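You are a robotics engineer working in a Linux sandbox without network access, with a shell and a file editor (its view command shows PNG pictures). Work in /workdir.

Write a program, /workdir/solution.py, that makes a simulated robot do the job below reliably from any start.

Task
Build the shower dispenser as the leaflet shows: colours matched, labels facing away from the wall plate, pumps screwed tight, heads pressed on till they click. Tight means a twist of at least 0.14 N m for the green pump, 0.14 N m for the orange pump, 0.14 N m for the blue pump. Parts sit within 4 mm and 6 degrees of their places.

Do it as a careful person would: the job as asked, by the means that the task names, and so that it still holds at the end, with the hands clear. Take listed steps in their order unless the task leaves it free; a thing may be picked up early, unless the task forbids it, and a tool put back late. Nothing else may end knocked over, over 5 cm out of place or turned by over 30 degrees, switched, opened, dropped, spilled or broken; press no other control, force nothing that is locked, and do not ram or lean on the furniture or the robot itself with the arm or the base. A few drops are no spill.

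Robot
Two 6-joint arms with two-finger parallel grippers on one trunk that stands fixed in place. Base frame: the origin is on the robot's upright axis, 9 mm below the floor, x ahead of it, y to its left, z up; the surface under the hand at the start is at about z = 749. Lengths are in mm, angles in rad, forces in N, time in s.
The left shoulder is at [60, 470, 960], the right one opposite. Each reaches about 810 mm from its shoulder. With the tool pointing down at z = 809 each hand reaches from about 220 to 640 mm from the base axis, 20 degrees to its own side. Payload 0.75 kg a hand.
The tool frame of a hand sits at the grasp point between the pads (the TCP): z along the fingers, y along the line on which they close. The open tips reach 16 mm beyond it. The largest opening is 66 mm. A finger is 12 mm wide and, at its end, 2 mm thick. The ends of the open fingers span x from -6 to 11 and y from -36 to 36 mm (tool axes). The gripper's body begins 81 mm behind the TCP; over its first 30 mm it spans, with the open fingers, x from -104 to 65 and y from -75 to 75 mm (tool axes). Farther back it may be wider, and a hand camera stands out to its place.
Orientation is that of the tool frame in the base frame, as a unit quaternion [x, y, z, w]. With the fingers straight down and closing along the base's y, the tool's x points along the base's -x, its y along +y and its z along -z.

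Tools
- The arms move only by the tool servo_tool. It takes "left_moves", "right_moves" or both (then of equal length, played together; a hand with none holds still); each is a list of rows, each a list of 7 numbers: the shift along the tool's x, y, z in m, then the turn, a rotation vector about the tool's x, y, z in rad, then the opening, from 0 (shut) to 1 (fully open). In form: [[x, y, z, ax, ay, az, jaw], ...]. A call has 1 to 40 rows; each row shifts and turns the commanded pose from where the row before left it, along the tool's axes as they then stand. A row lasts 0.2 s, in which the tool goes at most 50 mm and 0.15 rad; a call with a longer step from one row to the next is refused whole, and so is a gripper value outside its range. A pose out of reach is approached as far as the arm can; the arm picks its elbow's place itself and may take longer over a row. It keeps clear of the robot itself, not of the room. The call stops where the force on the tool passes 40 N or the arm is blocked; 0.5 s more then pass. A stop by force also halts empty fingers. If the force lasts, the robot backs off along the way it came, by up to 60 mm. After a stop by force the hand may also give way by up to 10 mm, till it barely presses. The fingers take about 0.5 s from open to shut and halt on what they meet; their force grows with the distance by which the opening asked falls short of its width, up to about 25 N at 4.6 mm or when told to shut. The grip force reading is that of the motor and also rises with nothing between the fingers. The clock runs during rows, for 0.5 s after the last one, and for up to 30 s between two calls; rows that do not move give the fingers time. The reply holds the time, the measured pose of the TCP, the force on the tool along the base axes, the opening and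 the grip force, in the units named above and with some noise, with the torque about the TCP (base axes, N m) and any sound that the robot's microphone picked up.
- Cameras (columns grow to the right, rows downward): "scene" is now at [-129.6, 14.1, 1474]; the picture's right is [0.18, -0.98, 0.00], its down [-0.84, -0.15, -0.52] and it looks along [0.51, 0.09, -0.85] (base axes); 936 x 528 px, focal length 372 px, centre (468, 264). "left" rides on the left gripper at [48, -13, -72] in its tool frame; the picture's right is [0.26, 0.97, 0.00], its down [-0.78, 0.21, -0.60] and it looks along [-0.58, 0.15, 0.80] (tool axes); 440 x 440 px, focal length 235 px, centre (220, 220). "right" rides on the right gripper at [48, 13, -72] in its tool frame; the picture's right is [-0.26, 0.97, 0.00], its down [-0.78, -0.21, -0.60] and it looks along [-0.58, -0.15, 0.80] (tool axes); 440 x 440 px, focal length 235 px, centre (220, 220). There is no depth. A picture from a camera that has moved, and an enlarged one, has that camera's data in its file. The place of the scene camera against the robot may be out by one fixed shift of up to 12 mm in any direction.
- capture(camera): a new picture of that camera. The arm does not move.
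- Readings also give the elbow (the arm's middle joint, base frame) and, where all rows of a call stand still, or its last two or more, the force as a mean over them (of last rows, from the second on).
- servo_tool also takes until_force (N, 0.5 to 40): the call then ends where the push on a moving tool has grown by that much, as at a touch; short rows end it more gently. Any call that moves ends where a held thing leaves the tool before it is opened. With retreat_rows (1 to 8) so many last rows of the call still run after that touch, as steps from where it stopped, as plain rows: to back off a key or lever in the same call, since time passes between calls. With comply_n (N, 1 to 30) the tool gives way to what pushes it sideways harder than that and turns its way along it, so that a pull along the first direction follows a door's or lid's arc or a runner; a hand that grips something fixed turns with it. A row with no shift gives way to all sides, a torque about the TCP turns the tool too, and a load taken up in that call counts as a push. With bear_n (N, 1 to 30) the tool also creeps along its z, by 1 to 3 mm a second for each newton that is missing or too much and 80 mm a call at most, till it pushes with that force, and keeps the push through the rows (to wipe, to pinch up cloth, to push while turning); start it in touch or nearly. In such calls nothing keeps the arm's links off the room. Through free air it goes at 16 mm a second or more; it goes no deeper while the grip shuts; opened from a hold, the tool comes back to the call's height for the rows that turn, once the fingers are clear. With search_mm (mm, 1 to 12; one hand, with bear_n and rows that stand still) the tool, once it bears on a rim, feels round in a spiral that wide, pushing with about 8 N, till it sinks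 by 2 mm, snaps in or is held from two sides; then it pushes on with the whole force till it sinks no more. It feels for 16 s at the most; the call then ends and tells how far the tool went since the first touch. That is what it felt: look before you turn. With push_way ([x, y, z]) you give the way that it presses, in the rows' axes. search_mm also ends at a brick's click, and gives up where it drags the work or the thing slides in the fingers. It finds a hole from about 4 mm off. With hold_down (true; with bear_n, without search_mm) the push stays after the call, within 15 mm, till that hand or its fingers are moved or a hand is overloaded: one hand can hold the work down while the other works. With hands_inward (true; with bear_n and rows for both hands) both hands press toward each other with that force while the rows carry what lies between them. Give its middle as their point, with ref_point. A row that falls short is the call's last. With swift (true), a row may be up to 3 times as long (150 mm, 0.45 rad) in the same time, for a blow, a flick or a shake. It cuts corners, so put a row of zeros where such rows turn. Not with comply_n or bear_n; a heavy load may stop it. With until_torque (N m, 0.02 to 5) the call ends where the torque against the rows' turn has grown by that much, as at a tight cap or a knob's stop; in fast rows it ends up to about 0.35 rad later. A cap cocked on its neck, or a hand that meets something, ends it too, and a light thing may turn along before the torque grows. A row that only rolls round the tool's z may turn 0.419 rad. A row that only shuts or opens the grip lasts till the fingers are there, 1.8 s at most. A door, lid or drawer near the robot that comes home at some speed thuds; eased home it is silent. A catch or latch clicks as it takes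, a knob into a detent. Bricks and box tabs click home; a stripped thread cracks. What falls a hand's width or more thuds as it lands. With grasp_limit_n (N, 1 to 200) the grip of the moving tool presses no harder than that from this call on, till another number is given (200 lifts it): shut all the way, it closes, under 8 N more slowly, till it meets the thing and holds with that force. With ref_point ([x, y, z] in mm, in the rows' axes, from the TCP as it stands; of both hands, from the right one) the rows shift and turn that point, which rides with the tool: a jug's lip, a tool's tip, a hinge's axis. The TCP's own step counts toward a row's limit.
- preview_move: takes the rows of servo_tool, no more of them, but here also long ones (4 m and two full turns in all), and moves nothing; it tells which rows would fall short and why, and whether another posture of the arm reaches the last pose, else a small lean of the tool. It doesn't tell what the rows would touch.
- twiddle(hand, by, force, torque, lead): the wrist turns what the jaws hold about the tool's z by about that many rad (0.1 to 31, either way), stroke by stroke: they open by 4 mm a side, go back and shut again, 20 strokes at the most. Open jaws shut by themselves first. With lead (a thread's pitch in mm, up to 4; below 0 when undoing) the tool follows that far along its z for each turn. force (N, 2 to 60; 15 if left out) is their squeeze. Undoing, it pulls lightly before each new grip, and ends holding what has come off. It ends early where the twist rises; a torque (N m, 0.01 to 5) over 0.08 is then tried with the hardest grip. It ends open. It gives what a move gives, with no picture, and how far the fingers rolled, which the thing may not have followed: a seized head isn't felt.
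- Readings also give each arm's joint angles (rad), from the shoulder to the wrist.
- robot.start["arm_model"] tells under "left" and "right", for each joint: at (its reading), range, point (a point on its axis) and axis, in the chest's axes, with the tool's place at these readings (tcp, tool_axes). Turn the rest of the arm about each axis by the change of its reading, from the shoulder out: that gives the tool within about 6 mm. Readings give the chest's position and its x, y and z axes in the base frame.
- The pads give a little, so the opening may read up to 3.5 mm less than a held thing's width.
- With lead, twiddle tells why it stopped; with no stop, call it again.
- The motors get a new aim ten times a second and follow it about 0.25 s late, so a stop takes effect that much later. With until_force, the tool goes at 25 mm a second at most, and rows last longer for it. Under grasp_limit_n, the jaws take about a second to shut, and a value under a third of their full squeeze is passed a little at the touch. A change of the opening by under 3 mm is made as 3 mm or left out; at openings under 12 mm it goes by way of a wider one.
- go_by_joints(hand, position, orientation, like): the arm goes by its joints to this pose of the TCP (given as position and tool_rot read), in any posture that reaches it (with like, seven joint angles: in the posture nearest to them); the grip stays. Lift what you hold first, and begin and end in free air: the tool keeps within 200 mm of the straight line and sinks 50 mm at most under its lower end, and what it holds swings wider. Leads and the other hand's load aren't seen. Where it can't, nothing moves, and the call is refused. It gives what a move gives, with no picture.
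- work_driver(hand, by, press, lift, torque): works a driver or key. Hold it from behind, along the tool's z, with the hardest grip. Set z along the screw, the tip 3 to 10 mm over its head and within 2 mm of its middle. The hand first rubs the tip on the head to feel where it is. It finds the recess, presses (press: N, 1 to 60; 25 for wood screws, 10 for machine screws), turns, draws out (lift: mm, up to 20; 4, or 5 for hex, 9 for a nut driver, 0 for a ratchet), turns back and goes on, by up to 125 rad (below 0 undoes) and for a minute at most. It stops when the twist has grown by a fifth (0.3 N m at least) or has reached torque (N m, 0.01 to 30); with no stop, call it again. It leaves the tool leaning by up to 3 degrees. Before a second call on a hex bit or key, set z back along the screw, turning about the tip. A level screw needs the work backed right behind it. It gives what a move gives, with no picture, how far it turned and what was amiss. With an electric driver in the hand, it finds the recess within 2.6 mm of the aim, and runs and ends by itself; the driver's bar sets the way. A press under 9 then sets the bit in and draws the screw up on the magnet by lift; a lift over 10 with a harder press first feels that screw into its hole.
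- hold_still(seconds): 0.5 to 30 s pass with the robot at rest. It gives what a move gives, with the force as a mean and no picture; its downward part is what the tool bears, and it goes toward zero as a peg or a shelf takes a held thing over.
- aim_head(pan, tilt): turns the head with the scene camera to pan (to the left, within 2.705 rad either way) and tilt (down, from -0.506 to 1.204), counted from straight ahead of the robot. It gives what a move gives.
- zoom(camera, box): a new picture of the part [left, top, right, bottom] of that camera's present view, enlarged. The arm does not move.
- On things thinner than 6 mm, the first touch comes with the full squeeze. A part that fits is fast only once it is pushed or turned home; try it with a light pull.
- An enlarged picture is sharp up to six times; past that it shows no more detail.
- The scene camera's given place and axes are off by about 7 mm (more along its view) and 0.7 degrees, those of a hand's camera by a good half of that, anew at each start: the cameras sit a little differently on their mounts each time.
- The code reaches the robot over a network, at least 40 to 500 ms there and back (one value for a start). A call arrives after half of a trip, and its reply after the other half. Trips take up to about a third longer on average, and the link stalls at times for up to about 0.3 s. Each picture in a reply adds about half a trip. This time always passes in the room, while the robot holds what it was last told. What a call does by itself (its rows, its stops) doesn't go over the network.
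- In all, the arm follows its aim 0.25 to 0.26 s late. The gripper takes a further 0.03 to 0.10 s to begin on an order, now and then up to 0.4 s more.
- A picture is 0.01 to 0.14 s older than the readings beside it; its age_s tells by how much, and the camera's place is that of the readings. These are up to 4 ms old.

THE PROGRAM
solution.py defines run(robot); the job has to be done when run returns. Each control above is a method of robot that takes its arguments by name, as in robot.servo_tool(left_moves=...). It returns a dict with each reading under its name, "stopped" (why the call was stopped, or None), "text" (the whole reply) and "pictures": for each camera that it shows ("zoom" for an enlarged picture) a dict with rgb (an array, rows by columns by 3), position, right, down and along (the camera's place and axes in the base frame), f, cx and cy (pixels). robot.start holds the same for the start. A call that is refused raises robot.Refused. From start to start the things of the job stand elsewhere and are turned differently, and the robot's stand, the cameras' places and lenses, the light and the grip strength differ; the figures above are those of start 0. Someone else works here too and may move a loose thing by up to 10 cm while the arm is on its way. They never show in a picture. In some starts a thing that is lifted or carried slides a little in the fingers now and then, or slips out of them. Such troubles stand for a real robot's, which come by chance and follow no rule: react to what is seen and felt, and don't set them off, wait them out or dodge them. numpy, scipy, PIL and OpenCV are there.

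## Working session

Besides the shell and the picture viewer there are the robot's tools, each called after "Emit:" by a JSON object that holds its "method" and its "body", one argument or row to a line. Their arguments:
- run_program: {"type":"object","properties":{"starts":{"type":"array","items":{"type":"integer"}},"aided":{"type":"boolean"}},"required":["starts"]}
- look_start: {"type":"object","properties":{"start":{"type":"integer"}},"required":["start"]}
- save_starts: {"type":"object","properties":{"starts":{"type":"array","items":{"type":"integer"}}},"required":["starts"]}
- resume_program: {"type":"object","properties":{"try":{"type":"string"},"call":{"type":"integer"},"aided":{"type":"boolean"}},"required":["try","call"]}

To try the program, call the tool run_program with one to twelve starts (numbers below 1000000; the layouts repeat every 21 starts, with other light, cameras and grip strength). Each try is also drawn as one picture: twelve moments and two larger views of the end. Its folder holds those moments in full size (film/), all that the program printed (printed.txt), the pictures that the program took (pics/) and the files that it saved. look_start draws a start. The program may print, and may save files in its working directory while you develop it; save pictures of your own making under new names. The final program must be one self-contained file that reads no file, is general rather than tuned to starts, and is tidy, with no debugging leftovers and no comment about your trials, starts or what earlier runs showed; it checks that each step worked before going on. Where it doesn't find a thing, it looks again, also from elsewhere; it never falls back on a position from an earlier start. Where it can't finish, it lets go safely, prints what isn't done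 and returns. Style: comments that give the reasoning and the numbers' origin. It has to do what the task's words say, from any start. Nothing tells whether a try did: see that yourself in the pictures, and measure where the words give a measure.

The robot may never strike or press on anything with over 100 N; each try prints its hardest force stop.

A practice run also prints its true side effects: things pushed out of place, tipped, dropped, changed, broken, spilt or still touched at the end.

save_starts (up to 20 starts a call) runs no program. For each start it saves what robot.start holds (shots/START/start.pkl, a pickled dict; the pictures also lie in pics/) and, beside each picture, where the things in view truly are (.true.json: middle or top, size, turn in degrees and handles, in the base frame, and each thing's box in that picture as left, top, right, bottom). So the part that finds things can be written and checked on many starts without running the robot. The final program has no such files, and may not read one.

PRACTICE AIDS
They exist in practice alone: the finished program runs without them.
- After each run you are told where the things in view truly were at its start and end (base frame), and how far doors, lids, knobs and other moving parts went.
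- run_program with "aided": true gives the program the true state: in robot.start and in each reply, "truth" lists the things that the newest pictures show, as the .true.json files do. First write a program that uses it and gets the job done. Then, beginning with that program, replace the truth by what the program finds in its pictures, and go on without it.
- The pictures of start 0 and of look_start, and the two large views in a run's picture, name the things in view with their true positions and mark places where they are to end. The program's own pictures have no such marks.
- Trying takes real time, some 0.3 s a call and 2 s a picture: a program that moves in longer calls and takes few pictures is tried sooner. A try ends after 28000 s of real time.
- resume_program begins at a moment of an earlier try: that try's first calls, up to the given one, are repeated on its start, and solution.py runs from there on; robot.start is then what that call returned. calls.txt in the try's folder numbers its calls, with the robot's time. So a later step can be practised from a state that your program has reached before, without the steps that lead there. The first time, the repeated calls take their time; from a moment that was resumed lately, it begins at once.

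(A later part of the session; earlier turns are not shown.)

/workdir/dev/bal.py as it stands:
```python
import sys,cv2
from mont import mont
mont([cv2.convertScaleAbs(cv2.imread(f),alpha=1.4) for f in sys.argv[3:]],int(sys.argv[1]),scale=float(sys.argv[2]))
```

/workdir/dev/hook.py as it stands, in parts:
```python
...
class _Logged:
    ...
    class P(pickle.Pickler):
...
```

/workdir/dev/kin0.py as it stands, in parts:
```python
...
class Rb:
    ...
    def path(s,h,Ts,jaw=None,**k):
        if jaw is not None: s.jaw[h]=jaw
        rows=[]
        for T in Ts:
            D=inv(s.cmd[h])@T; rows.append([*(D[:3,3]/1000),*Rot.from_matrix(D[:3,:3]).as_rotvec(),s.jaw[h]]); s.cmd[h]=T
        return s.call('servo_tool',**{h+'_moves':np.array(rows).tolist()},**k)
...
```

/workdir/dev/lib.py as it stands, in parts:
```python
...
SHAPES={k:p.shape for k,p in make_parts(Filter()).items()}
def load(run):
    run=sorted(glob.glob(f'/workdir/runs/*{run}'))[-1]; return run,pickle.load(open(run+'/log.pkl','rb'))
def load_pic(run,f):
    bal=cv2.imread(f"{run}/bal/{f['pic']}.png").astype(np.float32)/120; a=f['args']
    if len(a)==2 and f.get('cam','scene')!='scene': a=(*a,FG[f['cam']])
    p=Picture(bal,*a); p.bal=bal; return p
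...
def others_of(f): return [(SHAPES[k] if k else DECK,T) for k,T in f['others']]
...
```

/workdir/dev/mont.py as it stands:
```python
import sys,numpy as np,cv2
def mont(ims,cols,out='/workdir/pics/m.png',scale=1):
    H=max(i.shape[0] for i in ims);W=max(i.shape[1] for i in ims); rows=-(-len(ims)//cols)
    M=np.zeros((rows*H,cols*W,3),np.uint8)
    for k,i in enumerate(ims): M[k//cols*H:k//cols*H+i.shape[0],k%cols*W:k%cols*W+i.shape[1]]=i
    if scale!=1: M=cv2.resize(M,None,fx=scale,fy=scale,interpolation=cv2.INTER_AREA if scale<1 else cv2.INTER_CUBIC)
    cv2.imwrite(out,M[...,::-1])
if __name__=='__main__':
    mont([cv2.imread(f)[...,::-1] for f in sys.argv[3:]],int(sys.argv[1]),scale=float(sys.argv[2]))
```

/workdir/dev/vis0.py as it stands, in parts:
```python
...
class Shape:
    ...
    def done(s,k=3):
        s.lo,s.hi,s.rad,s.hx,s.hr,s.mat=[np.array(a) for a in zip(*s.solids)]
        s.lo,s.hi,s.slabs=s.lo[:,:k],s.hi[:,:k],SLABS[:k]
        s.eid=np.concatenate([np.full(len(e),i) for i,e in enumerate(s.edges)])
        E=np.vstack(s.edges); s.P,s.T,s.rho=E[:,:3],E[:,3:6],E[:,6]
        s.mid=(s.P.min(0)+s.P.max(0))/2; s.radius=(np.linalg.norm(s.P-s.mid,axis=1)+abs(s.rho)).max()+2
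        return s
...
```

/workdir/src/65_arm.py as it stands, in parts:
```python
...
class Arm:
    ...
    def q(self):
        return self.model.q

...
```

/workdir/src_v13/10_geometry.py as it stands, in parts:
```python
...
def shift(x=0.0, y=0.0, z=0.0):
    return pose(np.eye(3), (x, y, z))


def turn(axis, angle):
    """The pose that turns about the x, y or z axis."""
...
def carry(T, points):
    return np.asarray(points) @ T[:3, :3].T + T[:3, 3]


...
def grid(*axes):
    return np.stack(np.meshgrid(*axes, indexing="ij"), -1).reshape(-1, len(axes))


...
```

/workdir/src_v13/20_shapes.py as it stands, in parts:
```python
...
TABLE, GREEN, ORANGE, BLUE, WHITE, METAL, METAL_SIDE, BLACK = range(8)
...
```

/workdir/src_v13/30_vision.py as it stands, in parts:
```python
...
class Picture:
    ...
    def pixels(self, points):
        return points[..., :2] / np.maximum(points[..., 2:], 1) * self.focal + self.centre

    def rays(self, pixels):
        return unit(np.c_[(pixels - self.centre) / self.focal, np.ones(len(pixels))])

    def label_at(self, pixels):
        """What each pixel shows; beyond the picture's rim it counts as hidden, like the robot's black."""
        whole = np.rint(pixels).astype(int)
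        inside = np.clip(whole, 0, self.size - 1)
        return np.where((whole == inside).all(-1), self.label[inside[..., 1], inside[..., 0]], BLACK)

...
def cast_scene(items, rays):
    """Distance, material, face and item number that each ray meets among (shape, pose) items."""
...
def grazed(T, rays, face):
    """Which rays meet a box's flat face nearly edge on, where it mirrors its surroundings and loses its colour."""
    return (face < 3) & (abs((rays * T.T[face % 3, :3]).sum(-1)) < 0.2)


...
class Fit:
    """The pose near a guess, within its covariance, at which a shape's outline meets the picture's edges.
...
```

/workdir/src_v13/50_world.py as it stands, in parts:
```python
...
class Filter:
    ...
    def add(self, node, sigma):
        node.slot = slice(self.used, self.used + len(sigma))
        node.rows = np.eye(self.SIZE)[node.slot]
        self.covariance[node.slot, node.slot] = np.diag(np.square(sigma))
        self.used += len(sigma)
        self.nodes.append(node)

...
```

```bash
cd /workdir && sed -n 1,30p runs/102_start241/trace.txt | cut -c1-200; echo ...; sed -n 112,140p runs/102_start241/trace.txt | cut -c1-220; ls runs/102_start241/bal | head -70 | tr '\n' ' '
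```

```text
  3     4     mv l   [ 299.  641. 1060.] miss [-1.1  0.1 -0.3] [-14  -4   5  17  -3 -10] F [9 6 3] op 65.9
  4     8     mv r   [ 299. -640. 1061.] miss [-1.1  1.6  0.8] [-12 -10   7  21  -3 -14] F [ 9 -7  4] op 65.9
 12     9   look s +gbo:0.86 +obo:0.87 +bbo:0.78 +ra:0.86 +br:0.76 +pl:0.82 +gpu:0.80 +opu:0.83 +bpu:0.80 +gco:0.86 +oco:0.87 +bco:0.88 +ghe:0.85 +ohe:0.86 +bhe:0.81
 13    26     mv r   [ 394. -404.  953.] miss [ 1.3 -1.7 -0.5] [-3  2 -1 -5 -3  0] F [2 0 5] op 65.9
 14    26   look r pl:0.77 gpu:0.82 opu:0.83 ghe:0.84 ohe:0.86 bhe:0.51
 15    32     mv r   [ 310. -120.  956.] miss [0.2 0.2 2.1] [-3 -5  0  6 -2 -8] F [-6 -9 -1] op 65.9
 16    32   look r bbo:0.85 pl:0.65 ghe:0.84
 17    34     mv r   [ 458. -136.  954.] miss [-0.2 -1.  -0.2] [-2  0  1  2  3  2] F [-15 -13  -4] op 65.9
 18    34   look r pl:0.59 gpu:0.64 bpu:0.81 ghe:0.79
 19    43     mv r   [ 546. -137.  952.] miss [-1.1  0.  -2.5] [ 3  3 -1 -8  4  7] F [-6 -4  1] op 65.9
 20    43   look r obo:0.74 bbo:0.73 br:0.66
 21    46     mv r   [ 527. -399.  955.] miss [2.  1.1 1.3] [-2 -1 -2  9 -9 -1] F [17  3 -1] op 65.9
 22    46   look r pl:0.65 gpu:0.76 opu:0.46 bhe:0.24 bhe:0.25 LOST ['bhe']
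 23    52     mv r   [ 300. -642. 1061.] miss [-0.1 -0.6  0.8] [ 0 -3  0 -3 -3 -5] F [10 -6  2] op 65.9
 24    54     mv l   [394. 403. 957.] miss [0.5 0.2 1.2] [-1  2 -7  0  8 -5] F [2 0 6] op 65.9
 25    54   look l +bhe:0.87 gco:0.77 oco:0.71 bco:0.76
 26    59     mv l   [309. 121. 954.] miss [-0.7  0.5 -1.8] [ 4  0  7 -9 -4 11] F [-5 11 -1] op 65.9
 27    59   look l gbo:0.80 obo:0.84 br:0.70 gco:0.76 bco:0.77
 28    62     mv l   [457. 135. 954.] miss [-0.4 -0.2 -1.2] [ 0 -2  7  2 -7 -3] F [-16  13  -5] op 65.9
 29    62   look l gbo:0.79 obo:0.79 br:0.73 gco:0.77 oco:0.81 bco:0.76
 30    71     mv l   [547. 136. 955.] miss [-0.2 -0.4 -0.3] [ 0  4 -7  2  8  4] F [-6  2  2] op 65.9
 31    71   look l obo:0.46 bbo:0.35 bbo:0.37 br:0.67
 32    74     mv l   [526. 400. 958.] miss [1.  0.7 2.2] [-3 -4  0  3 -4 -1] F [17 -3  0] op 65.9
 33    74   look l gbo:0.68 obo:0.68 oco:0.67 bco:0.79
 34    77     mv l   [474. 244. 923.] miss [-1.6 -2.3  0.1] [ 7 -4  5 -3 -6 -4] F [-6  2  2] op 65.9
 35    77   look l gbo:0.75 obo:0.78 bbo:0.71 br:0.68
 35    77   LABEL 20 20
 36    81     mv l   [374. 152. 917.] miss [ 0.6 -0.1 -0.5] [-2  5 -8  2 10  4] F [ 1 -2  6] op 65.9
 37    81   look l gbo:0.83 obo:0.73 bbo:0.68 br:0.62
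 37    81   LABEL 20 20
...
109   219     mv l   [473. 382. 862.] miss [ 0.8 -1.   1. ] [ 1  2 -6  3  6  3] F [2 0 4] op 44.8
110   221     mv l   [472. 382. 852.] miss [-0.4 -0.5 -0.3] [0 0 1 3 0 2] F [ 2 -2  4] op 44.8
111   222     mv l T [473. 384. 843.] miss [0.9 0.9 1.5] [ 0 -1 -5 -7  6 -2] F [ 4  0 10] op 44.8
113   226     mv l   [472. 382. 916.] miss [-1.4 -1.  -2. ] [ 5  0  8 -4 -6  3] F [ 1  0 -8] op 57.7
114   226   look l gbo:0.76 oco:0.79 bco:0.76 obo:0.80
114   226   ASIDE blue bottle
114   226  plan blue bottle left w 46 at [350.5  -1.  843.3] tilt 15 q [ 0.9  0.7  1.3  0.2  1.  -0.8] cost 0.5
115   231     mv l   [352.  10. 920.] miss [-0.4 -0.2  0.5] [ -1   1  -2   5   4 -10] F [-8 11  0] op 65.9
116   231   look l pl:0.51 bbo:0.33 bbo:0.33
117   231   look l pl:0.51 gpu:0.76 ghe:0.77 bbo:0.33 bbo:0.33
117   231 SETBACK the blue bottle is not where it was ['place_bracket', 'put_aside', 'pick', 'confirm']
117   231 STAGE setback cpu 37 mem ['352', '266']
118   237     mv l   [ 297.  642. 1061.] miss [-3.2  0.6  1.4] [-10 -10   5   3   1  -5] F [9 6 3] op 65.9
124   237   look s gbo:0.86 obo:0.88 bbo:0.84 br:0.77 pl:0.82 gpu:0.78 opu:0.85 bpu:0.83 gco:0.86 oco:0.87 bco:0.87 ghe:0.83 ohe:0.85 bhe:0.87
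124   237   SITE 7.61062967306885 [320. 120.] 90.0
124   237   ASIDE blue bottle
130   237   look s gbo:0.86 obo:0.88 bbo:0.84 br:0.79 pl:0.83 gpu:0.79 opu:0.86 bpu:0.82 gco:0.86 oco:0.86 bco:0.87 ghe:0.84 ohe:0.85 bhe:0.87
130   237   SEARCH blue bottle [383.8   3.8 754.5]
131   252     mv l   [405.  66. 872.] miss [-2.3 -1.4 -2. ] [ 5  2  3 -1 -3  0] F [-10   9   2] op 65.9
132   252   look l bbo:0.66 pl:0.57
132   252  plan blue bottle right w 46 at [300.4 -62.2 768.2] tilt 15 q [1.  0.6 1.8 0.  0.5 0. ] cost 0.7
133   259     mv l   [ 299.  642. 1060.] miss [-1.4  1.   0.2] [-7 -3  2  2 -1  0] F [8 6 2] op 65.9
134   264     mv r   [295. -68. 848.] miss [-0.7  1.8  2.6] [ 2 -4 -4  6  3  6] F [2 4 5] op 65.9
135   264   look r +bbo:0.71 gbo:0.19 gbo:0.19 br:0.54 bbo:0.02 bbo:0.13!19 LOST ['gbo', 'bbo']
136   264   look r gbo:0.01 gbo:0.01 bbo:0.02 bbo:0.13!20 LOST ['gbo', 'bbo']
136   264 SETBACK the blue bottle is not where it was ['place_bracket', 'put_aside', 'pick', 'confirm']
136   264 STAGE setback cpu 46 mem ['352', '324']
137   270     mv r   [ 304. -641. 1061.] miss [3.5 0.1 0.9] [ 9  4 -7 -3 -5  0] F [ 3 -2 -6] op 65.9
143   270   look s gbo:0.86 obo:0.88 bbo:0.01 bbo:0.02 br:0.79 pl:0.83 gpu:0.78 opu:0.85 bpu:0.82 gco:0.86 oco:0.86 bco:0.87 ghe:0.84 ohe:0.85 bhe:0.87 +bbo:0.83
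006.png 012.png 014.png 016.png 018.png 020.png 022.png 025.png 027.png 029.png 031.png 033.png 035.png 037.png 039.png 042.png 043.png 045.png 048.png 053.png 056.png 057.png 063.png 065.png 068.png 073.png 075.png 076.png 084.png 085.png 091.png 093.png 094.png 097.png 100.png 105.png 107.png 108.png 114.png 116.png 117.png 124.png 130.png 132.png 135.png 136.png 143.png 145.png 146.png 153.png 159.png 161.png 164.png 165.png 172.png 174.png 175.png 182.png 188.png 190.png 192.png 194.png 197.png 202.png 204.png 205.png 211.png 213.png 217.png 223.png 
```

```bash
cd /workdir && python3 dev/bal.py 3 0.9 runs/102_start241/bal/{116,117,132,135,145,190}.png; sed -n 140,175p runs/102_start241/trace.txt | cut -c1-200 | grep -v " mv "
```

```text
143   270   look s gbo:0.86 obo:0.88 bbo:0.01 bbo:0.02 br:0.79 pl:0.83 gpu:0.78 opu:0.85 bpu:0.82 gco:0.86 oco:0.86 bco:0.87 ghe:0.84 ohe:0.85 bhe:0.87 +bbo:0.83
143   270   SITE 7.609723218170288 [320. 120.] 90.0
143   270   ASIDE blue bottle
143   270  plan blue bottle left w 46 at [350.5  -1.1 843.2] tilt 15 q [ 0.9  0.7  1.3  0.2  1.  -0.7] cost 0.6
145   281   look l pl:0.50 bbo:0.35 bbo:0.34
146   281   look l pl:0.51 gpu:0.77 ghe:0.74 bbo:0.34 bbo:0.34
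146   281 SETBACK the blue bottle is not where it was ['place_bracket', 'put_aside', 'pick', 'confirm']
146   281 STAGE setback cpu 52 mem ['352', '267']
153   287   look s gbo:0.86 obo:0.88 bbo:0.83 br:0.79 pl:0.84 gpu:0.79 opu:0.84 bpu:0.82 gco:0.86 oco:0.87 bco:0.87 ghe:0.83 ohe:0.85 bhe:0.87
153   287   SITE 7.610502670212654 [320. 120.] 90.0
153   287   ASIDE blue bottle
159   287   look s gbo:0.86 obo:0.88 bbo:0.84 br:0.79 pl:0.84 gpu:0.79 opu:0.83 bpu:0.82 gco:0.86 oco:0.87 bco:0.86 ghe:0.82 ohe:0.86 bhe:0.87
159   287   SEARCH blue bottle [383.8   3.8 754.7]
161   302   look l bbo:0.65 pl:0.57
161   302  plan blue bottle right w 46 at [298.4 -64.  768.4] tilt 15 q [1.  0.6 1.8 0.  0.5 0. ] cost 0.8
164   314   look r +bbo:0.72 gbo:0.18 gbo:0.18 br:0.51 bbo:0.01 bbo:0.13!20 LOST ['gbo', 'bbo']
165   314   look r gbo:0.01 gbo:0.00 bbo:0.01 bbo:0.13!21 LOST ['gbo', 'bbo']
165   314 SETBACK the blue bottle is not where it was ['place_bracket', 'put_aside', 'pick', 'confirm']
165   314 STAGE setback cpu 61 mem ['352', '326']
172   320   look s gbo:0.86 obo:0.88 bbo:0.01 bbo:0.02 br:0.79 pl:0.83 gpu:0.79 opu:0.85 bpu:0.80 gco:0.86 oco:0.87 bco:0.87 ghe:0.84 ohe:0.85 bhe:0.87 +bbo:0.84
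172   320   SITE 7.6091761510510345 [320. 120.] 90.0
172   320   ASIDE blue bottle
172   320  plan blue bottle left w 46 at [350.6  -1.  843.4] tilt 15 q [ 0.9  0.7  1.3  0.2  1.  -0.7] cost 0.6
174   331   look l pl:0.50 bbo:0.36 bbo:0.36
175   331   look l pl:0.51 gpu:0.76 ghe:0.74 bbo:0.34 bbo:0.33
175   331 SETBACK the blue bottle is not where it was ['place_bracket', 'put_aside', 'pick', 'confirm']
175   331 STAGE setback cpu 67 mem ['352', '279']
182   337   look s gbo:0.86 obo:0.88 bbo:0.83 br:0.78 pl:0.84 gpu:0.79 opu:0.84 bpu:0.81 gco:0.86 oco:0.86 bco:0.87 ghe:0.83 ohe:0.85 bhe:0.86
```

View /workdir/pics/m.png

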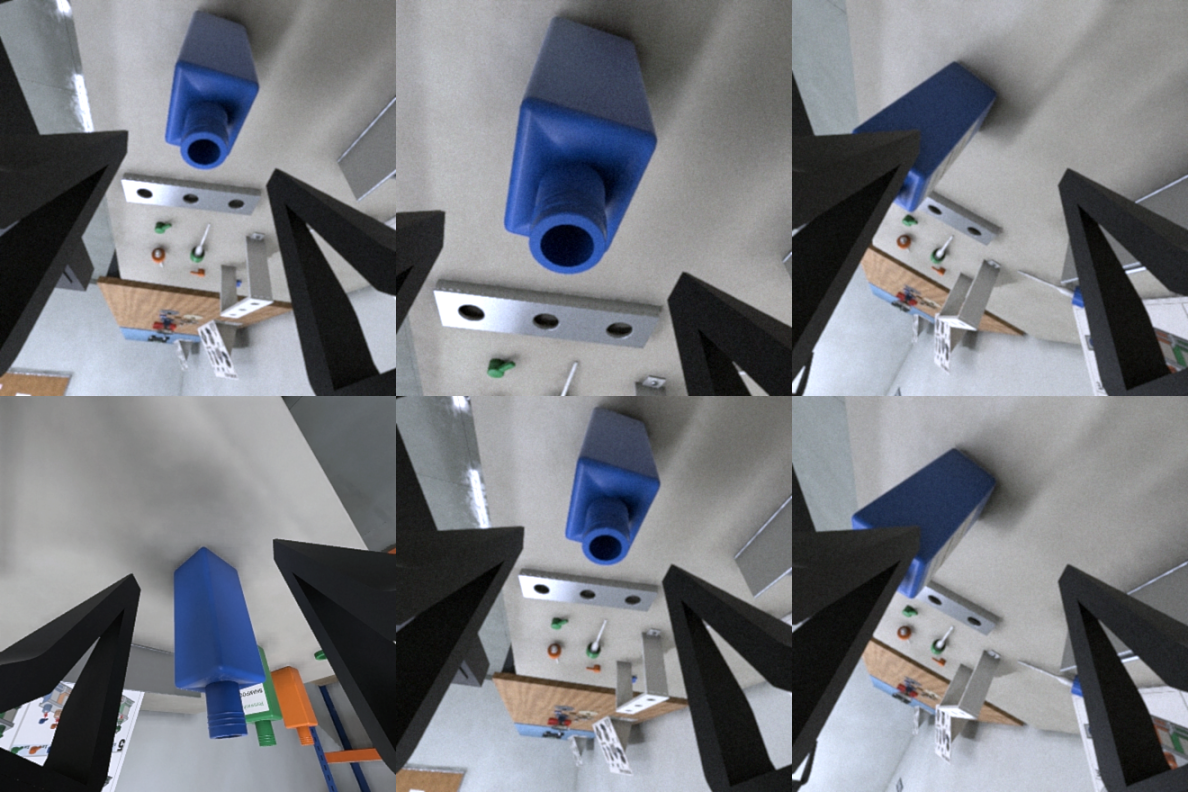

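```bash
cd /workdir && cat dev/hook.py | sed -n 1,75p; cat dev/bal.py; cat dev/t22.py | head -30
```

```text
# ---- dev hooks ----
import pickle, time, traceback, os
np.set_printoptions(precision=1, suppress=True, linewidth=200)
_D = dict(calls=0, pics=0, log=[], fits=[], truth={}, t=0, fl=[])
_COL = {'shampoo':1,'conditioner':2,'body':3,'green':1,'orange':2,'blue':3,'dispenser':METAL,'neck':METAL}
_F = None
def say(*a):
    global _F
    if _F is None: _F = open('trace.txt', 'w', buffering=1)
    print('%3d %5.0f' % (_D['calls'], _D['t']), *a, file=_F)
def _deg(v): return np.r_[v[:3], np.degrees(v[3:])]
def _nm(p): return (p.name[0] if p.material <= 3 else '') + p.kind[:2]
class _Logged:
    def __init__(s, robot): s._r = robot; s.start = robot.start; s.Refused = robot.Refused
    def __getstate__(s): return {'x': 1}
    def __setstate__(s, d): pass
    def __getattr__(s, n):
        if n.startswith('_'): raise AttributeError(n)
        def f(**k):
            _D['calls'] += 1
            r = getattr(s._r, n)(**k); _D['t'] = r.get('t', _D['t'])
            for t in r.get('truth', []) or []:
                w = t['name'].split()
                if w[-1] != 'leaflet': _D['truth'][w[-1], _COL[w[0]]] = dict(t, call=_D['calls'])
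            _D['log'].append((n, k, {a: b for a, b in r.items() if a != 'pictures'}))
            extra = [l for l in r['text'].split('\n') if not l.startswith(('t:', 'left_', 'right_', 'chest', 'head pan', 'left joints', 'right joints', 'stops so far'))]
            if n not in ('capture', 'zoom') and (extra or r['stopped']): say('   <', n, r['stopped'], extra)
            return r
        return f
def trace(kind, *a):
    if kind == 'raw':
        pic, bal, f, c, fg = a; pic.id = '%03d' % _D['calls']; os.makedirs('bal', exist_ok=True)
        cv2.imwrite('bal/%s.png' % pic.id, np.clip(bal * 120 + .5, 0, 255).astype(np.uint8), [cv2.IMWRITE_PNG_COMPRESSION, 1]); pic.args = (f, c, fg)
    elif kind in ('follow', 'found'):
        cam, pic, part, fit = a
        if fit.seen > 0:
            names = {id(p.shape): k for k, p in _D['H'].parts.items()}
            _D['fits'].append(dict(kind=kind, pic=pic.id, args=pic.args, cam=cam.name, part=(part.kind, part.material), guess=fit.guess, cov=fit.covariance, pose=fit.pose, held=part.holder is not None,
                quality=fit.quality, seen=fit.seen, surprise=fit.surprise, campose=cam.pose, q=cam.holder.q if cam.holder else None, others=[(names.get(id(s)), T) for s, T in fit.others]))
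            if fit.seen > 40: _D['fl'].append('%s%s:%.2f' % ('+' if kind == 'found' else '', _nm(part), fit.quality) + ('!%.0f' % fit.surprise if fit.surprise > 12 else ''))
    elif kind == 'look':
        H, arm, v = a
        say('  look', arm.name[0] if arm else 's', ' '.join(_D['fl']), *(['LOST', [_nm(p) for p in v if v[p] is False]] if False in v.values() else []), *(['in hand', _deg(to_twist(inverse(_D['G']) @ inverse(arm.held.local)))] if arm and arm.held else [])); _D['fl'].clear()
    elif kind == 'play':
        arm, q, r, touching = a; qr = np.delete(r[arm.name + '_joint angles'], 2); A = chain(arm.side, q)[2]; B = chain(arm.side, qr)[2]
        _D['log'][-1][2].update(want=q, aim=arm.aim.copy(), way=arm.way.copy(), touching=touching)
        say('    mv', arm.name[0], 'T' if touching else ' ', B[:3, 3].round(0), 'miss', B[:3, 3] - A[:3, 3], ((qr - q) * 1e3).round().astype(int), 'F', np.round(r[arm.name + '_ft_force']).astype(int), 'op', r[arm.name + '_opening'])
    elif kind == 'plan':
        H, part, arm, g, c = a; tool = part.pose @ g.tool
        say(' plan', part.name, arm.name, 'w', g.width, 'at', tool[:3, 3], 'tilt %.0f' % np.degrees(np.pi - lean(tool)), 'q', arm.model.solve(tool), 'cost %.1f' % c)
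    elif kind == 'gripped':
        H, part, arm, g = a; _D['G'] = g.tool; say(' gripped', part.name, arm.opening, 'of', g.width, 'force', arm.reply[arm.name + '_gripper_force'])
    elif kind == 'bring':
        H, part, arm, place, goal = a; say(' bring', part.name, 'GOAL' if goal else 'relay', place.pose[:3, 3], '%.0f' % np.degrees(heading(place.pose)))
    elif kind == 'stage':
        try: pickle.dump(_dump(H), open('state_%03d.pkl' % _D['calls'], 'wb'))
        except Exception as e: say('no state', e)
    elif kind == 'say': say(' ', *a)
    elif kind == 'route':
        if a[0] > 0.4: say('  TIGHT route %.2f' % a[0])
    elif kind == 'setback':
        say('SETBACK', a[1], [f.name for f in traceback.extract_tb(a[1].__traceback__)][1:]); trace('stage', a[0], 'setback')
def _dump(o, memo=None):
    import io
    class P(pickle.Pickler):
        def persistent_id(s, x):
            if isinstance(x, _Logged): return 'robot'
            if isinstance(x, type) and globals().get(x.__name__) is x and x.__name__ != 'Rotation': return x.__name__
            for n in ('DECK', 'LEAFLET'):
                if x is globals()[n]: return n
    b = io.BytesIO(); P(b).dump(o); return b.getvalue()
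def _load(path, robot):
    import io
import sys,cv2
from mont import mont
mont([cv2.convertScaleAbs(cv2.imread(f),alpha=1.4) for f in sys.argv[3:]],int(sys.argv[1]),scale=float(sys.argv[2]))
import glob,re,collections,sys
import numpy as np
for pat in sys.argv[1:]:
    Q=[];A=collections.defaultdict(list)
    for f in sorted(glob.glob(f'runs/{pat}*/trace.txt')):
        L=[l for l in open(f) if ' mv ' not in l]
        for i,l in enumerate(L):
            if 'LEAVE' in l and 'look' in L[i+1]:
                q=re.findall(r' pl:([\d.]+)',L[i+1]); Q.append((float(q[0]) if q else -1,f[14:17],l[:4]))
            if ' look ' in l:
                for n,q in re.findall(r' .?(br|pl|bo|pu|co|he):([\d.]+)',l): A[n+('s' if 'look s' in l else '')].append(float(q))
    q=np.array([x[0] for x in Q]); print(pat,len(q),np.percentile(q,[1,5,25,50]).round(2),sorted(Q)[:6]); print('   ',{k:round(np.mean(v),3) for k,v in sorted(A.items())})
```

```bash
cd /workdir && sed -n 75,135p dev/hook.py | cut -c1-220; ls runs/102_start241 | grep -v state; python3 - <<'E'
import cv2,numpy as np
im=cv2.GaussianBlur(cv2.imread('runs/102_start241/bal/117.png').astype(np.float32)/120,(0,0),2)+.04
for u,v in ((215,50),(215,80),(215,110),(180,100),(260,120),(200,160),(330,100),(100,100)):
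    r,g,b=im[v,u]; print((u,v),np.round([r,g,b],2),'b/r %.2f b/g %.2f'%(b/r,b/g), b>1.45*r+.05, b>1.2*g+.02)
E
grep -l "fits" dev/*.py
```

```text
    import io
    class U(pickle.Unpickler):
        def persistent_load(s, n): return robot if n == 'robot' else globals()[n]
    return U(io.BytesIO(pickle.load(open(path, 'rb')))).load()
_init = Scout.__init__
def _init2(s, robot): _D['H'] = s; _init(s, robot)
Scout.__init__ = _init2
_run = run
def run(robot):
    robot = _Logged(robot)
    try: (globals().get('experiment') or _run)(robot)
    except Exception: say(traceback.format_exc()); print(traceback.format_exc()[-700:])
    finally: pickle.dump(dict(log=_D['log'], fits=_D['fits']), open('log.pkl', 'wb'))

def resume(robot, path):
    H = _load('/workdir/runs/' + path, robot); _D['H'] = H; _D['calls'] = int(path[-7:-4]); _D['G'] = np.eye(4)
    for p, q in zip(H.parts.values(), make_parts(Filter()).values()): p.shape, p.rests = q.shape, q.rests
    if not hasattr(H, 'offered'): H.offered, H.seated = set(), {p for p in H.parts.values() if isinstance(p.holder, Part)}
    H.plate = H.parts['plate', METAL]; H.flaws = []; H.turns = getattr(H, 'turns', collections.Counter())
    if not hasattr(H.sight, 'leaflet'):
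        run = '/workdir/runs/' + path.split('/')[0]; f = pickle.load(open(run + '/log.pkl', 'rb'))['fits'][0]
        H.sight.find_leaflet(Picture(cv2.imread(f"{run}/bal/{f['pic']}.png").astype(np.float32) / 120, *f['args']))
    return H
Place.then = None
Sight.front = np.eye(4); Arm.wary = False
_resume = resume
def resume(robot, path):
    H = _resume(robot, path)
    for p in H.parts.values(): p.long = p.shape.reach > 50
    return H
bal
calls.txt
film
film.png
log.pkl
pics
printed.txt
solution.py
trace.txt
(215, 50) [0.38 0.43 0.54] b/r 1.41 b/g 1.26 False True
(215, 80) [0.4  0.46 0.58] b/r 1.45 b/g 1.28 False True
(215, 110) [0.38 0.42 0.56] b/r 1.49 b/g 1.33 False True
(180, 100) [0.39 0.44 0.57] b/r 1.46 b/g 1.28 False True
(260, 120) [0.37 0.42 0.55] b/r 1.48 b/g 1.32 False True
(200, 160) [0.27 0.44 0.81] b/r 3.02 b/g 1.86 True True
(330, 100) [0.84 0.84 0.83] b/r 0.99 b/g 0.99 False False
(100, 100) [1.03 1.03 1.06] b/r 1.03 b/g 1.03 False False
dev/ba2.py
dev/crop.py
dev/final_v12.py
dev/final_v13.py
dev/hook.py
dev/mem.py
dev/refit.py
dev/show.py
dev/t1.py
dev/t10.py
dev/t11.py
```

```bash
cd /workdir && cat dev/refit.py | cut -c1-240; grep -n "grazed" src/*.py | cut -c1-170
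```

```text
"""refit.py kind held|all run... : quality before and after"""
from lib import *
kinds=sys.argv[1].split(','); R=[]
for r in sys.argv[3:]:
    run,D=load(r); F={}
    for f in D['fits']:
        if f['part'][0] in kinds and f['seen']>40 and (sys.argv[2]=='all' or np.linalg.norm(f['guess'][:3,3])<115): F.setdefault((f['pic'],f['part']),f)
    pid=None
    for (n,k),f in F.items():
        if n!=pid: pic=load_pic(run,f); pid=n
        fit=Fit(pic,SHAPES[k],f['guess'],f['cov'],others_of(f)); R.append((f['quality'],fit.quality,f['surprise'],fit.surprise,r,n,k))
A=np.array([x[:4] for x in R]); np.set_printoptions(precision=2)
print(len(A)); print(np.percentile(A,[0,2,10,30,50,90,98],axis=0).T)
for x in sorted(R,key=lambda x:x[1])[:6]+sorted(R,key=lambda x:x[1]-x[0])[:3]: print(np.array(x[:4]),*x[4:])
src/30_vision.py:94:def grazed(T, rays, face):
src/30_vision.py:136:        mirroring, white = own & grazed(T, unit(points), face[:2, keep]), own & (material == WHITE)
src/30_vision.py:292:        judged = (owner == 0) & (label != BLACK).all(0) & (material != METAL_SIDE) & ~grazed(self.pose, rays, face)
```

```bash
cd /workdir && cat dev/lib.py | cut -c1-200 | head -30; cat > dev/t23.py <<'E'
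"""share of coloured pixels rightly labelled on bottle side faces, by cosine of view angle"""
from lib import *
import glob
rows=[]
for r in sorted(glob.glob('/workdir/runs/102_*')):
    run,D=load(r.split('/')[-1]); pid=None; done=set()
    for f in D['fits']:
        if f['part'][0]!='bottle' or f['seen']<100 or f['kind']!='follow' or f['quality']<0.25 or (f['pic'],f['part']) in done or f['cam']=='scene': continue
        done.add((f['pic'],f['part']))
        if f['pic']!=pid: pic=load_pic(run,f); pid=f['pic']
        sh=SHAPES[f['part']]; T=f['pose']
        corners=np.clip(pic.pixels(carry(T,sh.corners)),0,pic.size-1)
        px=grid(*np.linspace(corners.min(0),corners.max(0),28).T); rays=pic.rays(px)
        _,m,face,own=cast_scene([(sh,T),*others_of(f)],rays); lab=pic.label_at(px)
        ok=(own==0)&(m==f['part'][1])&(face<3)&(lab!=BLACK)
        c=abs((rays*T.T[face%3,:3]).sum(-1))
        for fc in range(3):
            s=ok&(face==fc)
            if s.sum()>40: rows.append((f['part'][1],c[s].mean(),(lab[s]==m[s]).mean(),f['quality'],int(r[-3:]),int(f['pic'])))
A=np.array(rows); np.set_printoptions(precision=2,suppress=True)
for col in (1,2,3):
    for lo,hi in ((0,.2),(.2,.25),(.25,.3),(.3,.35),(.35,.45),(.45,1)):
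        s=(A[:,0]==col)&(A[:,1]>lo)&(A[:,1]<=hi)
        if s.any(): print(col,lo,hi,s.sum(),np.percentile(A[s,2],[0,3,10,50]))
print(A[(A[:,2]<.6)&(A[:,1]>.2)][:30])
E
cd dev && time python3 t23.py
```

```text
import glob,sys,pickle,time,types
sys.path.insert(0,'/workdir/dev')
from mont import mont
TR=[]
def trace(*a):
    if a[0]=='raw': a[1].bal=a[2]
    else: TR.append(a)
for _f in sorted(glob.glob('/workdir/src/*.py')): exec(compile(open(_f).read(),_f,'exec'))
np.set_printoptions(precision=1,suppress=True,linewidth=200)
COL={'shampoo':1,'conditioner':2,'body':3,'green':1,'orange':2,'blue':3,'dispenser':METAL,'neck':METAL}
def tkey(t):
    w=t['name'].split(); return w[-1],(WHITE if w[-1]=='leaflet' else COL[w[0]])
def terr(part,t):
    T=part.pose; c=carry(T,part.shape.middle); return np.r_[c-t['centre'],0 if part.round else (np.degrees(heading(T))-t['yaw']+(90 if part.kind=='plate' else 180))%(180 if part.kind=='plate' else 360
def rgb_of(pic):
    L,G,O,B,_=pic.signals; l=np.exp(L); g=l+G*2/3; r=g+O; b=l+B*2/3
    return np.clip(255*(np.clip(np.dstack([r,g,b])-.04,0,9)*[.56,.54,.49])**.8,0,255).astype(np.uint8)
def overlay(sight,cam,pic,sc=1,parts=None):
    im=to_im(pic,sc)
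    for p in parts or sight.known():
        o=Outline(pic,p.shape,inverse(cam.pose)@p.pose,sight._others(cam,p))
        for u,v in (o.pixels+.5)*sc-.5: cv2.circle(im,(int(round(u*8)),int(round(v*8))),6,(255,0,255),-1,cv2.LINE_AA,3)
    return im
class Replay:
    def __init__(s,log): s.log=log; s.i=0; s.start=log[0][2]
    def __getattr__(s,n):
        def f(**k):
            while s.log[s.i][0]!=n: s.i+=1
            s.i+=1; return s.log[s.i-1][2]
        return f
1 0 0.2 14 [0.1  0.25 0.55 0.89]
1 0.2 0.25 23 [0.61 0.66 0.7  0.96]
1 0.25 0.3 20 [0.02 0.4  0.68 0.96]
1 0.3 0.35 9 [0.73 0.74 0.76 0.97]
1 0.35 0.45 27 [0.02 0.36 0.81 0.97]
1 0.45 1 345 [0.11 0.76 0.9  0.99]
2 0 0.2 35 [0.04 0.34 0.59 0.92]
2 0.2 0.25 30 [0.2  0.25 0.62 0.95]
2 0.25 0.3 17 [0.04 0.05 0.13 0.99]
2 0.3 0.35 11 [0.29 0.3  0.32 0.97]
2 0.35 0.45 31 [0.5  0.6  0.71 0.98]
2 0.45 1 318 [0.39 0.84 0.93 0.99]
3 0 0.2 37 [0.   0.05 0.06 0.66]
3 0.2 0.25 26 [0.06 0.08 0.18 0.58]
3 0.25 0.3 22 [0.03 0.03 0.05 0.52]
3 0.3 0.35 9 [0.56 0.64 0.82 0.97]
3 0.35 0.45 32 [0.72 0.75 0.83 0.97]
3 0.45 1 322 [0.15 0.8  0.9  0.98]
[[  3.     0.26   0.06   0.33 241.   116.  ]
 [  3.     0.26   0.04   0.33 241.   117.  ]
 [  3.     0.26   0.05   0.35 241.   145.  ]
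 [  3.     0.26   0.03   0.34 241.   146.  ]
 [  3.     0.25   0.05   0.36 241.   174.  ]
 [  3.     0.25   0.05   0.34 241.   175.  ]
 [  1.     0.36   0.02   0.36 241.   302.  ]
 [  1.     0.27   0.02   0.45 241.   304.  ]
 [  3.     0.21   0.09   0.36 241.   326.  ]
 [  3.     0.22   0.06   0.44 241.   330.  ]
 [  2.     0.26   0.06   0.4  241.   336.  ]
 [  3.     0.47   0.15   0.34 241.   336.  ]
 [  2.     0.22   0.2    0.47 241.   338.  ]
 [  2.     0.34   0.32   0.3  241.   347.  ]
 [  1.     0.75   0.12   0.36 241.   472.  ]
 [  3.     0.26   0.41   0.58 242.   271.  ]
 [  3.     0.26   0.33   0.54 242.   272.  ]
 [  3.     0.26   0.15   0.4  242.   275.  ]
 [  3.     0.25   0.42   0.5  242.   279.  ]
 [  3.     0.26   0.5    0.55 242.   281.  ]
 [  3.     0.28   0.54   0.47 242.   287.  ]
 [  2.     0.26   0.04   0.39 242.   293.  ]
 [  1.     0.83   0.19   0.32 242.   351.  ]
 [  1.     0.85   0.22   0.38 242.   362.  ]
 [  3.     0.22   0.09   0.58 243.   178.  ]
 [  3.     0.21   0.27   0.64 243.   236.  ]
 [  3.     0.21   0.27   0.65 243.   237.  ]
 [  3.     0.21   0.28   0.61 243.   240.  ]
 [  3.     0.21   0.45   0.66 243.   244.  ]
 [  3.     0.21   0.48   0.53 243.   246.  ]]
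real	0m11.754s
user	0m21.523s
sys	0m1.487s
```

```bash
cd /workdir && cat > dev/t24.py <<'E'
from lib import *
import lib,glob
rows=[]
def mk(th): return lambda T,rays,face:(face<3)&(abs((rays*T.T[face%3,:3]).sum(-1))<th)
for r in sorted(glob.glob('/workdir/runs/102_*')):
    run,D=load(r.split('/')[-1]); pid=None; done=set()
    for f in D['fits']:
        if f['part'][0] not in('bottle','plate','bracket','head') or f['seen']<40 or (f['pic'],f['part']) in done: continue
        done.add((f['pic'],f['part']))
        if f['pic']!=pid: pic=load_pic(run,f); pid=f['pic']
        sh=SHAPES[f['part']]; q=[];P=[]
        for th in (.2,.32):
            lib.grazed=mk(th); lib.DICE=np.random.default_rng(0)
            a=Fit(pic,sh,f['guess'],f['cov'],others_of(f)); q.append(a.quality); P.append(a.pose)
        for th in (.2,.32):
            lib.grazed=mk(th)
            q.append(Fit(pic,sh,f['guess']@shift(14,14,0)@turn('z',.5),f['cov'],others_of(f)).quality)
        rows.append((('bottle','plate','bracket','head').index(f['part'][0]),*q,np.linalg.norm(carry(P[0],sh.middle)-carry(P[1],sh.middle)),int(r[-3:]),int(f['pic'])))
A=np.array(rows); np.set_printoptions(precision=2,suppress=True)
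for k in range(4):
    B=A[A[:,0]==k]; print(k,len(B)); print(np.percentile(B[:,1:6],[1,3,10,50,90,99],axis=0).T)
print(A[(A[:,6]==241)&(A[:,0]==0)&np.isin(A[:,7],(116,117,145,146,174))])
E
cd dev && time python3 t24.py
```

```text
Still running in the background as job /tmp/bash_jobs.1000/a6eafa5de445 (pid 14915).
```

```bash
cat /tmp/bash_jobs.1000/a6eafa5de445/stdout
```

```text
0 2239
[[0.09 0.3  0.52 0.76 0.84 0.87]
 [0.09 0.32 0.54 0.77 0.85 0.88]
 [0.   0.   0.   0.02 0.16 0.56]
 [0.   0.   0.   0.02 0.16 0.6 ]
 [0.   0.   0.   0.   0.06 0.52]]
1 1186
[[0.43 0.51 0.64 0.79 0.84 0.87]
 [0.43 0.51 0.64 0.79 0.84 0.87]
 [0.01 0.02 0.04 0.09 0.16 0.23]
 [0.01 0.02 0.04 0.09 0.16 0.29]
 [0.   0.   0.   0.   0.   0.05]]
2 1077
[[0.19 0.26 0.39 0.65 0.77 0.82]
 [0.19 0.26 0.39 0.66 0.77 0.82]
 [0.   0.01 0.05 0.11 0.2  0.3 ]
 [0.   0.01 0.06 0.11 0.2  0.31]
 [0.   0.   0.   0.   0.04 0.27]]
3 1148
[[0.26 0.54 0.69 0.82 0.86 0.87]
 [0.25 0.54 0.69 0.82 0.86 0.87]
 [0.   0.   0.   0.   0.14 0.41]
 [0.   0.   0.   0.   0.13 0.45]
 [0.   0.   0.   0.   0.01 0.12]]
[[  0.     0.33   0.69   0.06   0.11   0.02 241.   116.  ]
 [  0.     0.33   0.7    0.06   0.06   0.02 241.   117.  ]
 [  0.     0.35   0.72   0.06   0.1    0.02 241.   145.  ]
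 [  0.     0.34   0.71   0.03   0.09   0.01 241.   146.  ]
 [  0.     0.36   0.71   0.06   0.05   0.02 241.   174.  ]]
```

```bash
cd /workdir && python3 - <<'E'
import sys
sys.path.insert(0,'dev'); from sub import sub
sub('src/30_vision.py','''    """Which rays meet a box's flat face nearly edge on, where it mirrors its surroundings and loses its colour."""
    return (face < 3) & (abs((rays * T.T[face % 3, :3]).sum(-1)) < 0.2)''','''    """Which rays meet a box's flat face at under 19 degrees, where it mirrors its surroundings and loses its colour."""
    return (face < 3) & (abs((rays * T.T[face % 3, :3]).sum(-1)) < np.sin(np.radians(19)))''')
E
grep -n "grasp.cost += 4" -B6 -A4 src/80_handler.py; awk '$1>=256 && $1<=290' runs/102_start243/trace.txt | cut -c1-190; echo; grep -n "SETBACK" runs/102_start250/trace.txt | cut -c1-150
```

```text
113-                return arm
114-            else:
115-                arm.jaw = FULL_OPENING
116-                try:
117-                    self.travel(arm, ready)
118-                except Setback:
119:                    grasp.cost += 4
120-                    raise
121-                seen = self.confirm(arm, part)
122-        raise Setback(f"the {part.name} does not keep still")
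123-
256   475   look r gbo:0.56 obo:0.41 obo:0.42 bbo:0.68 br:0.48 pl:0.70 bpu:0.41 bpu:0.46
256   475   LABEL 20 20
256   475 STAGE put the blue bottle in cpu 56 mem ['321', '244']
256   475  plan plate right w 54 at [ 554.4 -115.6  765.7] tilt 20 q [ 0.5  1.   1.   0.3  0.9 -1. ] cost 1.3
256   475   ASIDE green pump
256   475  plan green pump right w 34 at [ 472.2 -190.4  769.7] tilt 17 q [ 0.6  1.   1.  -0.1  1.4  0.9] cost 2.2
257   486     mv r   [ 481. -175.  843.] miss [1.  1.2 0.7] [  0   9 -19   3  12   2] F [-15 -10   1] op 65.9
258   486   look r gbo:0.38 gbo:0.36 obo:0.45 br:0.68 pl:0.76 gpu:0.80 gpu:0.80
258   486  plan green pump right w 34 at [ 471.7 -190.3  769.7] tilt 17 q [ 0.6  1.   1.  -0.1  1.4  0.9] cost 2.6
259   492     mv r   [ 475. -180.  798.] miss [-0.5  0.8 -1.3] [ 2  7 -8 -1  7 -2] F [1 2 4] op 46.9
260   494     mv r   [ 473. -182.  788.] miss [-2.1 -0.1 -3.4] [ 3  1 11 -1 -8  2] F [6 5 2] op 46.9
261   495     mv r   [ 475. -183.  792.] miss [ 0.  -1.2 -0.1] [-1 -1  2 -1  0 -3] F [-11  -7   0] op 46.9
262   495   look r gpu:0.02 gpu:0.64!12
263   497     mv r   [ 482. -174.  847.] miss [0.6 0.5 3.3] [ 1 -9  5 -3 -5  2] F [ 2  2 -7] op 46.9
263   497 SETBACK the green pump has moved ['fit_plate', 'fit', 'bring', 'pick', 'make_room', 'put_aside', 'pick', 'grip']
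263   497 STAGE setback cpu 66 mem ['367', '245']
264   503     mv r   [ 298. -640. 1059.] miss [-2.1  1.  -1. ] [ 0 -4  7 -2  2  2] F [ 9 -6  4] op 46.9
270   503   look s gbo:0.84 obo:0.79 bbo:0.83 br:0.69 pl:0.73 gpu:0.66 opu:0.77 bpu:0.81 gco:0.85 oco:0.85 bco:0.85 ohe:0.86 bhe:0.71
270   503  plan plate right w 54 at [ 552.8 -114.6  765.2] tilt 20 q [ 0.5  1.   1.   0.3  0.9 -1. ] cost 1.2
270   503   ASIDE green pump
270   503  plan green pump right w 34 at [ 472.2 -218.   773. ] tilt 34 q [ 0.6  1.2  0.7 -0.2  1.8  0.8] cost 3.3
272   526    < servo_tool stopped in row 13 (right hand): the force on the tool passed its limit at 40 N (the readings are from after the stop); the commanded pose is now the measured one ['
272   526     mv r   [ 489. -195.  868.] miss [ 6.7  3.9 26.8] [  0 -25 -57  -9  23  -6] F [3 3 3] op 65.9
272   526 SETBACK the right arm was stopped: stopped in row 13 (right hand): the force on the tool passed its limit at 40 N (the readings are from after the stop); the commanded pose is now 
272   526 STAGE setback cpu 75 mem ['367', '245']
274   538     mv r   [ 298. -642. 1061.] miss [-2.3 -0.8  0.8] [-21 -10   7  21  -5 -17] F [ 9 -5  4] op 65.9
280   538   look s gbo:0.84 obo:0.79 bbo:0.84 br:0.69 pl:0.72 gpu:0.65 opu:0.78 bpu:0.82 gco:0.85 oco:0.85 bco:0.85 ohe:0.85 bhe:0.70
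280   538  plan plate right w 54 at [ 552.8 -114.3  765.1] tilt 20 q [ 0.5  1.   1.   0.3  0.9 -1. ] cost 1.2
280   538   ASIDE green pump
280   538  plan green pump right w 34 at [ 472.  -217.7  772.9] tilt 34 q [ 0.6  1.2  0.7 -0.2  1.8  0.8] cost 3.3
282   560     mv r   [ 480. -197.  840.] miss [-2.   1.2 -1.7] [  5 -27  59   3 -35   6] F [-4 -3  3] op 65.9
283   560   look r gbo:0.38 gbo:0.09 br:0.74 pl:0.70 opu:0.78 ghe:0.83 gpu:0.78 gpu:0.78
283   560  plan green pump right w 34 at [ 473.  -218.8  773.2] tilt 34 q [ 0.6  1.2  0.7 -0.2  1.8  0.7] cost 3.2
284   567     mv r   [ 477. -208.  795.] miss [-2.6 -2.4 -5.5] [ 0 13  0 -3  9 -2] F [10  7  0] op 46.9
285   569     mv r   [ 480. -207.  796.] miss [0.4 0.2 3.1] [-2 -2 -8  4  9  1] F [-18 -13   4] op 46.9
286   569   look r gpu:0.74
287   571     mv r   [ 479. -210.  780.] miss [2.2 0.9 2.6] [ -1  -1 -10  -1   2  -1] F [24 18 -7] op 46.9
288   572     mv r T [ 475. -213.  771.] miss [-0.3  0.   0.9] [  0 -14  22   1 -16   1] F [14 10 -6] op 46.9
289   574  gripped green pump 32.5 of 34 force 28.9
290   575     mv r   [ 476. -213.  804.] miss [ 0.5  0.2 -0.4] [  0  -7  13   0 -15   0] F [ 8  6 -7] op 32.5

297:265   443 SETBACK the plate has turned too far in the fingers ['fit_plate', 'fit', 'feed', 'dip']
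501:441   715 SETBACK the fingers missed the green pump ['fit_pump', 'fit', 'bring', 'pick', 'grip']
518:458   747 SETBACK the fingers missed the green pump ['fit_pump', 'fit', 'bring', 'pick', 'grip']
```

```bash
cd /workdir && awk '$1>=430 && $1<=478' runs/102_start250/trace.txt | cut -c1-160 | grep -v "STAGE\|look s" | head -48; ls runs/102_start250/bal | awk '$1+0>=430 && $1+0<=475' | tr '\n' ' '
```

```text
430   689   look l obo:0.80 bbo:0.40 bbo:0.41 br:0.66 pl:0.81 gpu:0.61 opu:0.77 oco:0.80 bco:0.85
430   689   RESULT blue collar [-0.2  0.2 -1.1 -0.2 -0.2 -0. ]
430   689  plan green pump right w 34 at [ 214.1 -190.   765.6] tilt 3 q [ 1.1  0.3  2.3 -0.1  0.5 -2. ] cost 2.0
431   697     mv l   [ 298.  642. 1061.] miss [-2.2  0.2  0.5] [-7 -4  2  3  4 -5] F [10  6  4] op 48.3
432   704     mv r   [ 203. -197.  839.] miss [-0.3 -1.   1.3] [ 2 -8  5 -6  0  5] F [0 1 4] op 65.8
433   704   look r opu:0.69 gpu:0.68 gpu:0.67
433   704  plan green pump right w 34 at [ 214.3 -190.2  765.5] tilt 3 q [ 1.1  0.3  2.3 -0.1  0.5 -2. ] cost 1.4
434   708     mv r   [ 207. -195.  795.] miss [1.7 1.5 0.1] [ -6   3  -6   8  -1 -12] F [1 2 5] op 46.7
435   709     mv r   [ 206. -197.  791.] miss [ 0.3 -0.2  3.4] [  0 -11  -1  -1  12   1] F [1 3 5] op 46.7
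436   709   look r gpu:0.59
437   710    < servo_tool None ["right hand out of reach, approached as far as the arm can: row 1 (row 1: the arm would meet the robot's body; short by 5.0 mm a
437   710     mv r   [ 206. -197.  791.] miss [-0.  -0.2 19.6] [ -4 -62  -5  20  66 -21] F [1 1 6] op 46.7
438   711    < servo_tool None ["right hand out of reach, approached as far as the arm can: row 2 (row 2: the arm would meet the robot's body; short by 4.0 mm a
438   711     mv r T [ 206. -197.  790.] miss [-0.6 -0.6 26.5] [ -3 -86  -3  25  88 -24] F [1 2 6] op 46.7
439   712  gripped green pump 0.0 of 34 force 25.1
441   715     mv r   [ 205. -198.  865.] miss [ 1.6 -0.6 26.2] [ -8 -63 -34  12 100  -6] F [  0   0 -10] op 13.1
441   715 SETBACK the fingers missed the green pump ['fit_pump', 'fit', 'bring', 'pick', 'grip']
442   722     mv r   [ 303. -640. 1059.] miss [ 2.5  1.4 -0.6] [ 4  6 -4  7  1 -3] F [-6  5 -7] op 13.1
448   722  plan green pump right w 34 at [ 214.3 -190.   765.5] tilt 3 q [ 1.1  0.3  2.3 -0.1  0.5 -2. ] cost 2.0
449   735     mv r   [ 203. -200.  834.] miss [-0.9 -3.6 -3.3] [ 1  6  7 -7  1  4] F [ 0 -1  4] op 65.5
450   735   look r opu:0.67 gpu:0.69 gpu:0.68
450   735  plan green pump right w 34 at [ 216.6 -191.9  765.5] tilt 3 q [ 1.1  0.3  2.3 -0.1  0.5 -2.1] cost 1.3
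451   739     mv r   [ 209. -196.  797.] miss [1.9 2.5 1.6] [-1 -2 -5 -2 -2  2] F [1 2 6] op 46.7
452   740     mv r   [ 208. -197.  792.] miss [0.3 0.9 4.3] [  1 -13  -2   0  10   0] F [2 2 5] op 46.7
453   740   look r gpu:0.62
454   742    < servo_tool None ["right hand out of reach, approached as far as the arm can: row 1 (row 1: the arm would meet the robot's body; short by 5.0 mm a
454   742     mv r   [ 208. -197.  792.] miss [-0.3  0.5 20.5] [  1 -66  -3   8  65  -7] F [1 2 6] op 46.7
455   743    < servo_tool None ["right hand out of reach, approached as far as the arm can: row 2 (row 2: the arm would meet the robot's body; short by 5.0 mm a
455   743     mv r T [ 208. -197.  792.] miss [-0.6  0.5 28.4] [  2 -92  -3  13  91 -12] F [2 2 5] op 46.7
456   744  gripped green pump 0.0 of 34 force 26.0
458   747     mv r   [ 201. -199.  861.] miss [-1.5  0.9 26.8] [  3 -70 -26  11  92  -7] F [ 0  0 -9] op 13.1
458   747 SETBACK the fingers missed the green pump ['fit_pump', 'fit', 'bring', 'pick', 'grip']
459   754     mv r   [ 302. -640. 1060.] miss [ 2.2  1.  -0.3] [ 7  6 -5  0  2  3] F [-4  3 -6] op 13.1
465   754  plan green pump right w 34 at [ 217.8 -192.6  766.1] tilt 7 q [ 1.   0.4  2.2  0.2  0.6 -2.4] cost 0.9
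466   768     mv r   [ 214. -199.  840.] miss [ 0.5 -2.   0.8] [-4 -3  1 -2  7  2] F [0 0 5] op 66.0
467   768   look r opu:0.79 gpu:0.64 gpu:0.63
467   768  plan green pump right w 34 at [ 219.4 -193.2  766.2] tilt 7 q [ 1.   0.4  2.2  0.2  0.6 -2.4] cost 0.3
468   771     mv r   [ 215. -198.  796.] miss [ 1.2  0.5 -0.3] [ 1  2 -2 -9 -3  7] F [1 1 5] op 46.9
469   772     mv r   [ 213. -197.  788.] miss [-0.7  0.8  0.1] [ 0  0  0  7 -1 -7] F [1 2 6] op 46.9
470   772   look r gpu:0.59
471   774     mv r   [ 214. -197.  772.] miss [0.9 0.9 0.3] [-1  0 -3  0  0  0] F [2 2 5] op 46.9
472   775     mv r T [ 214. -198.  764.] miss [ 1.1 -0.2 -0.1] [-2  0  0 -3 -3  4] F [2 2 6] op 46.9
473   777  gripped green pump 32.2 of 34 force 33.4
474   778     mv r   [ 212. -200.  798.] miss [-0.1 -1.8 -0.7] [ 0 -2  7 -6 -6  9] F [ 0 -1 -9] op 32.2
475   778   look r gpu:0.73 gpu:0.72 in hand [ 0.5 -0.1  0.4 -0.1  0.1  0.2]
475   778  bring green pump GOAL [ 480.1 -170.4  883.9] 120
476   785     mv r   [ 479. -182. 1047.] miss [0.6 1.8 0.6] [  3   5 -11   2   0   5] F [-9 -2  2] op 32.2
477   785   look r gpu:0.59 gpu:0.59 in hand [ 0.5 -0.2  0.2 -0.1  0.1  0.3]
430.png 433.png 436.png 448.png 450.png 453.png 465.png 467.png 470.png 475.png 
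```

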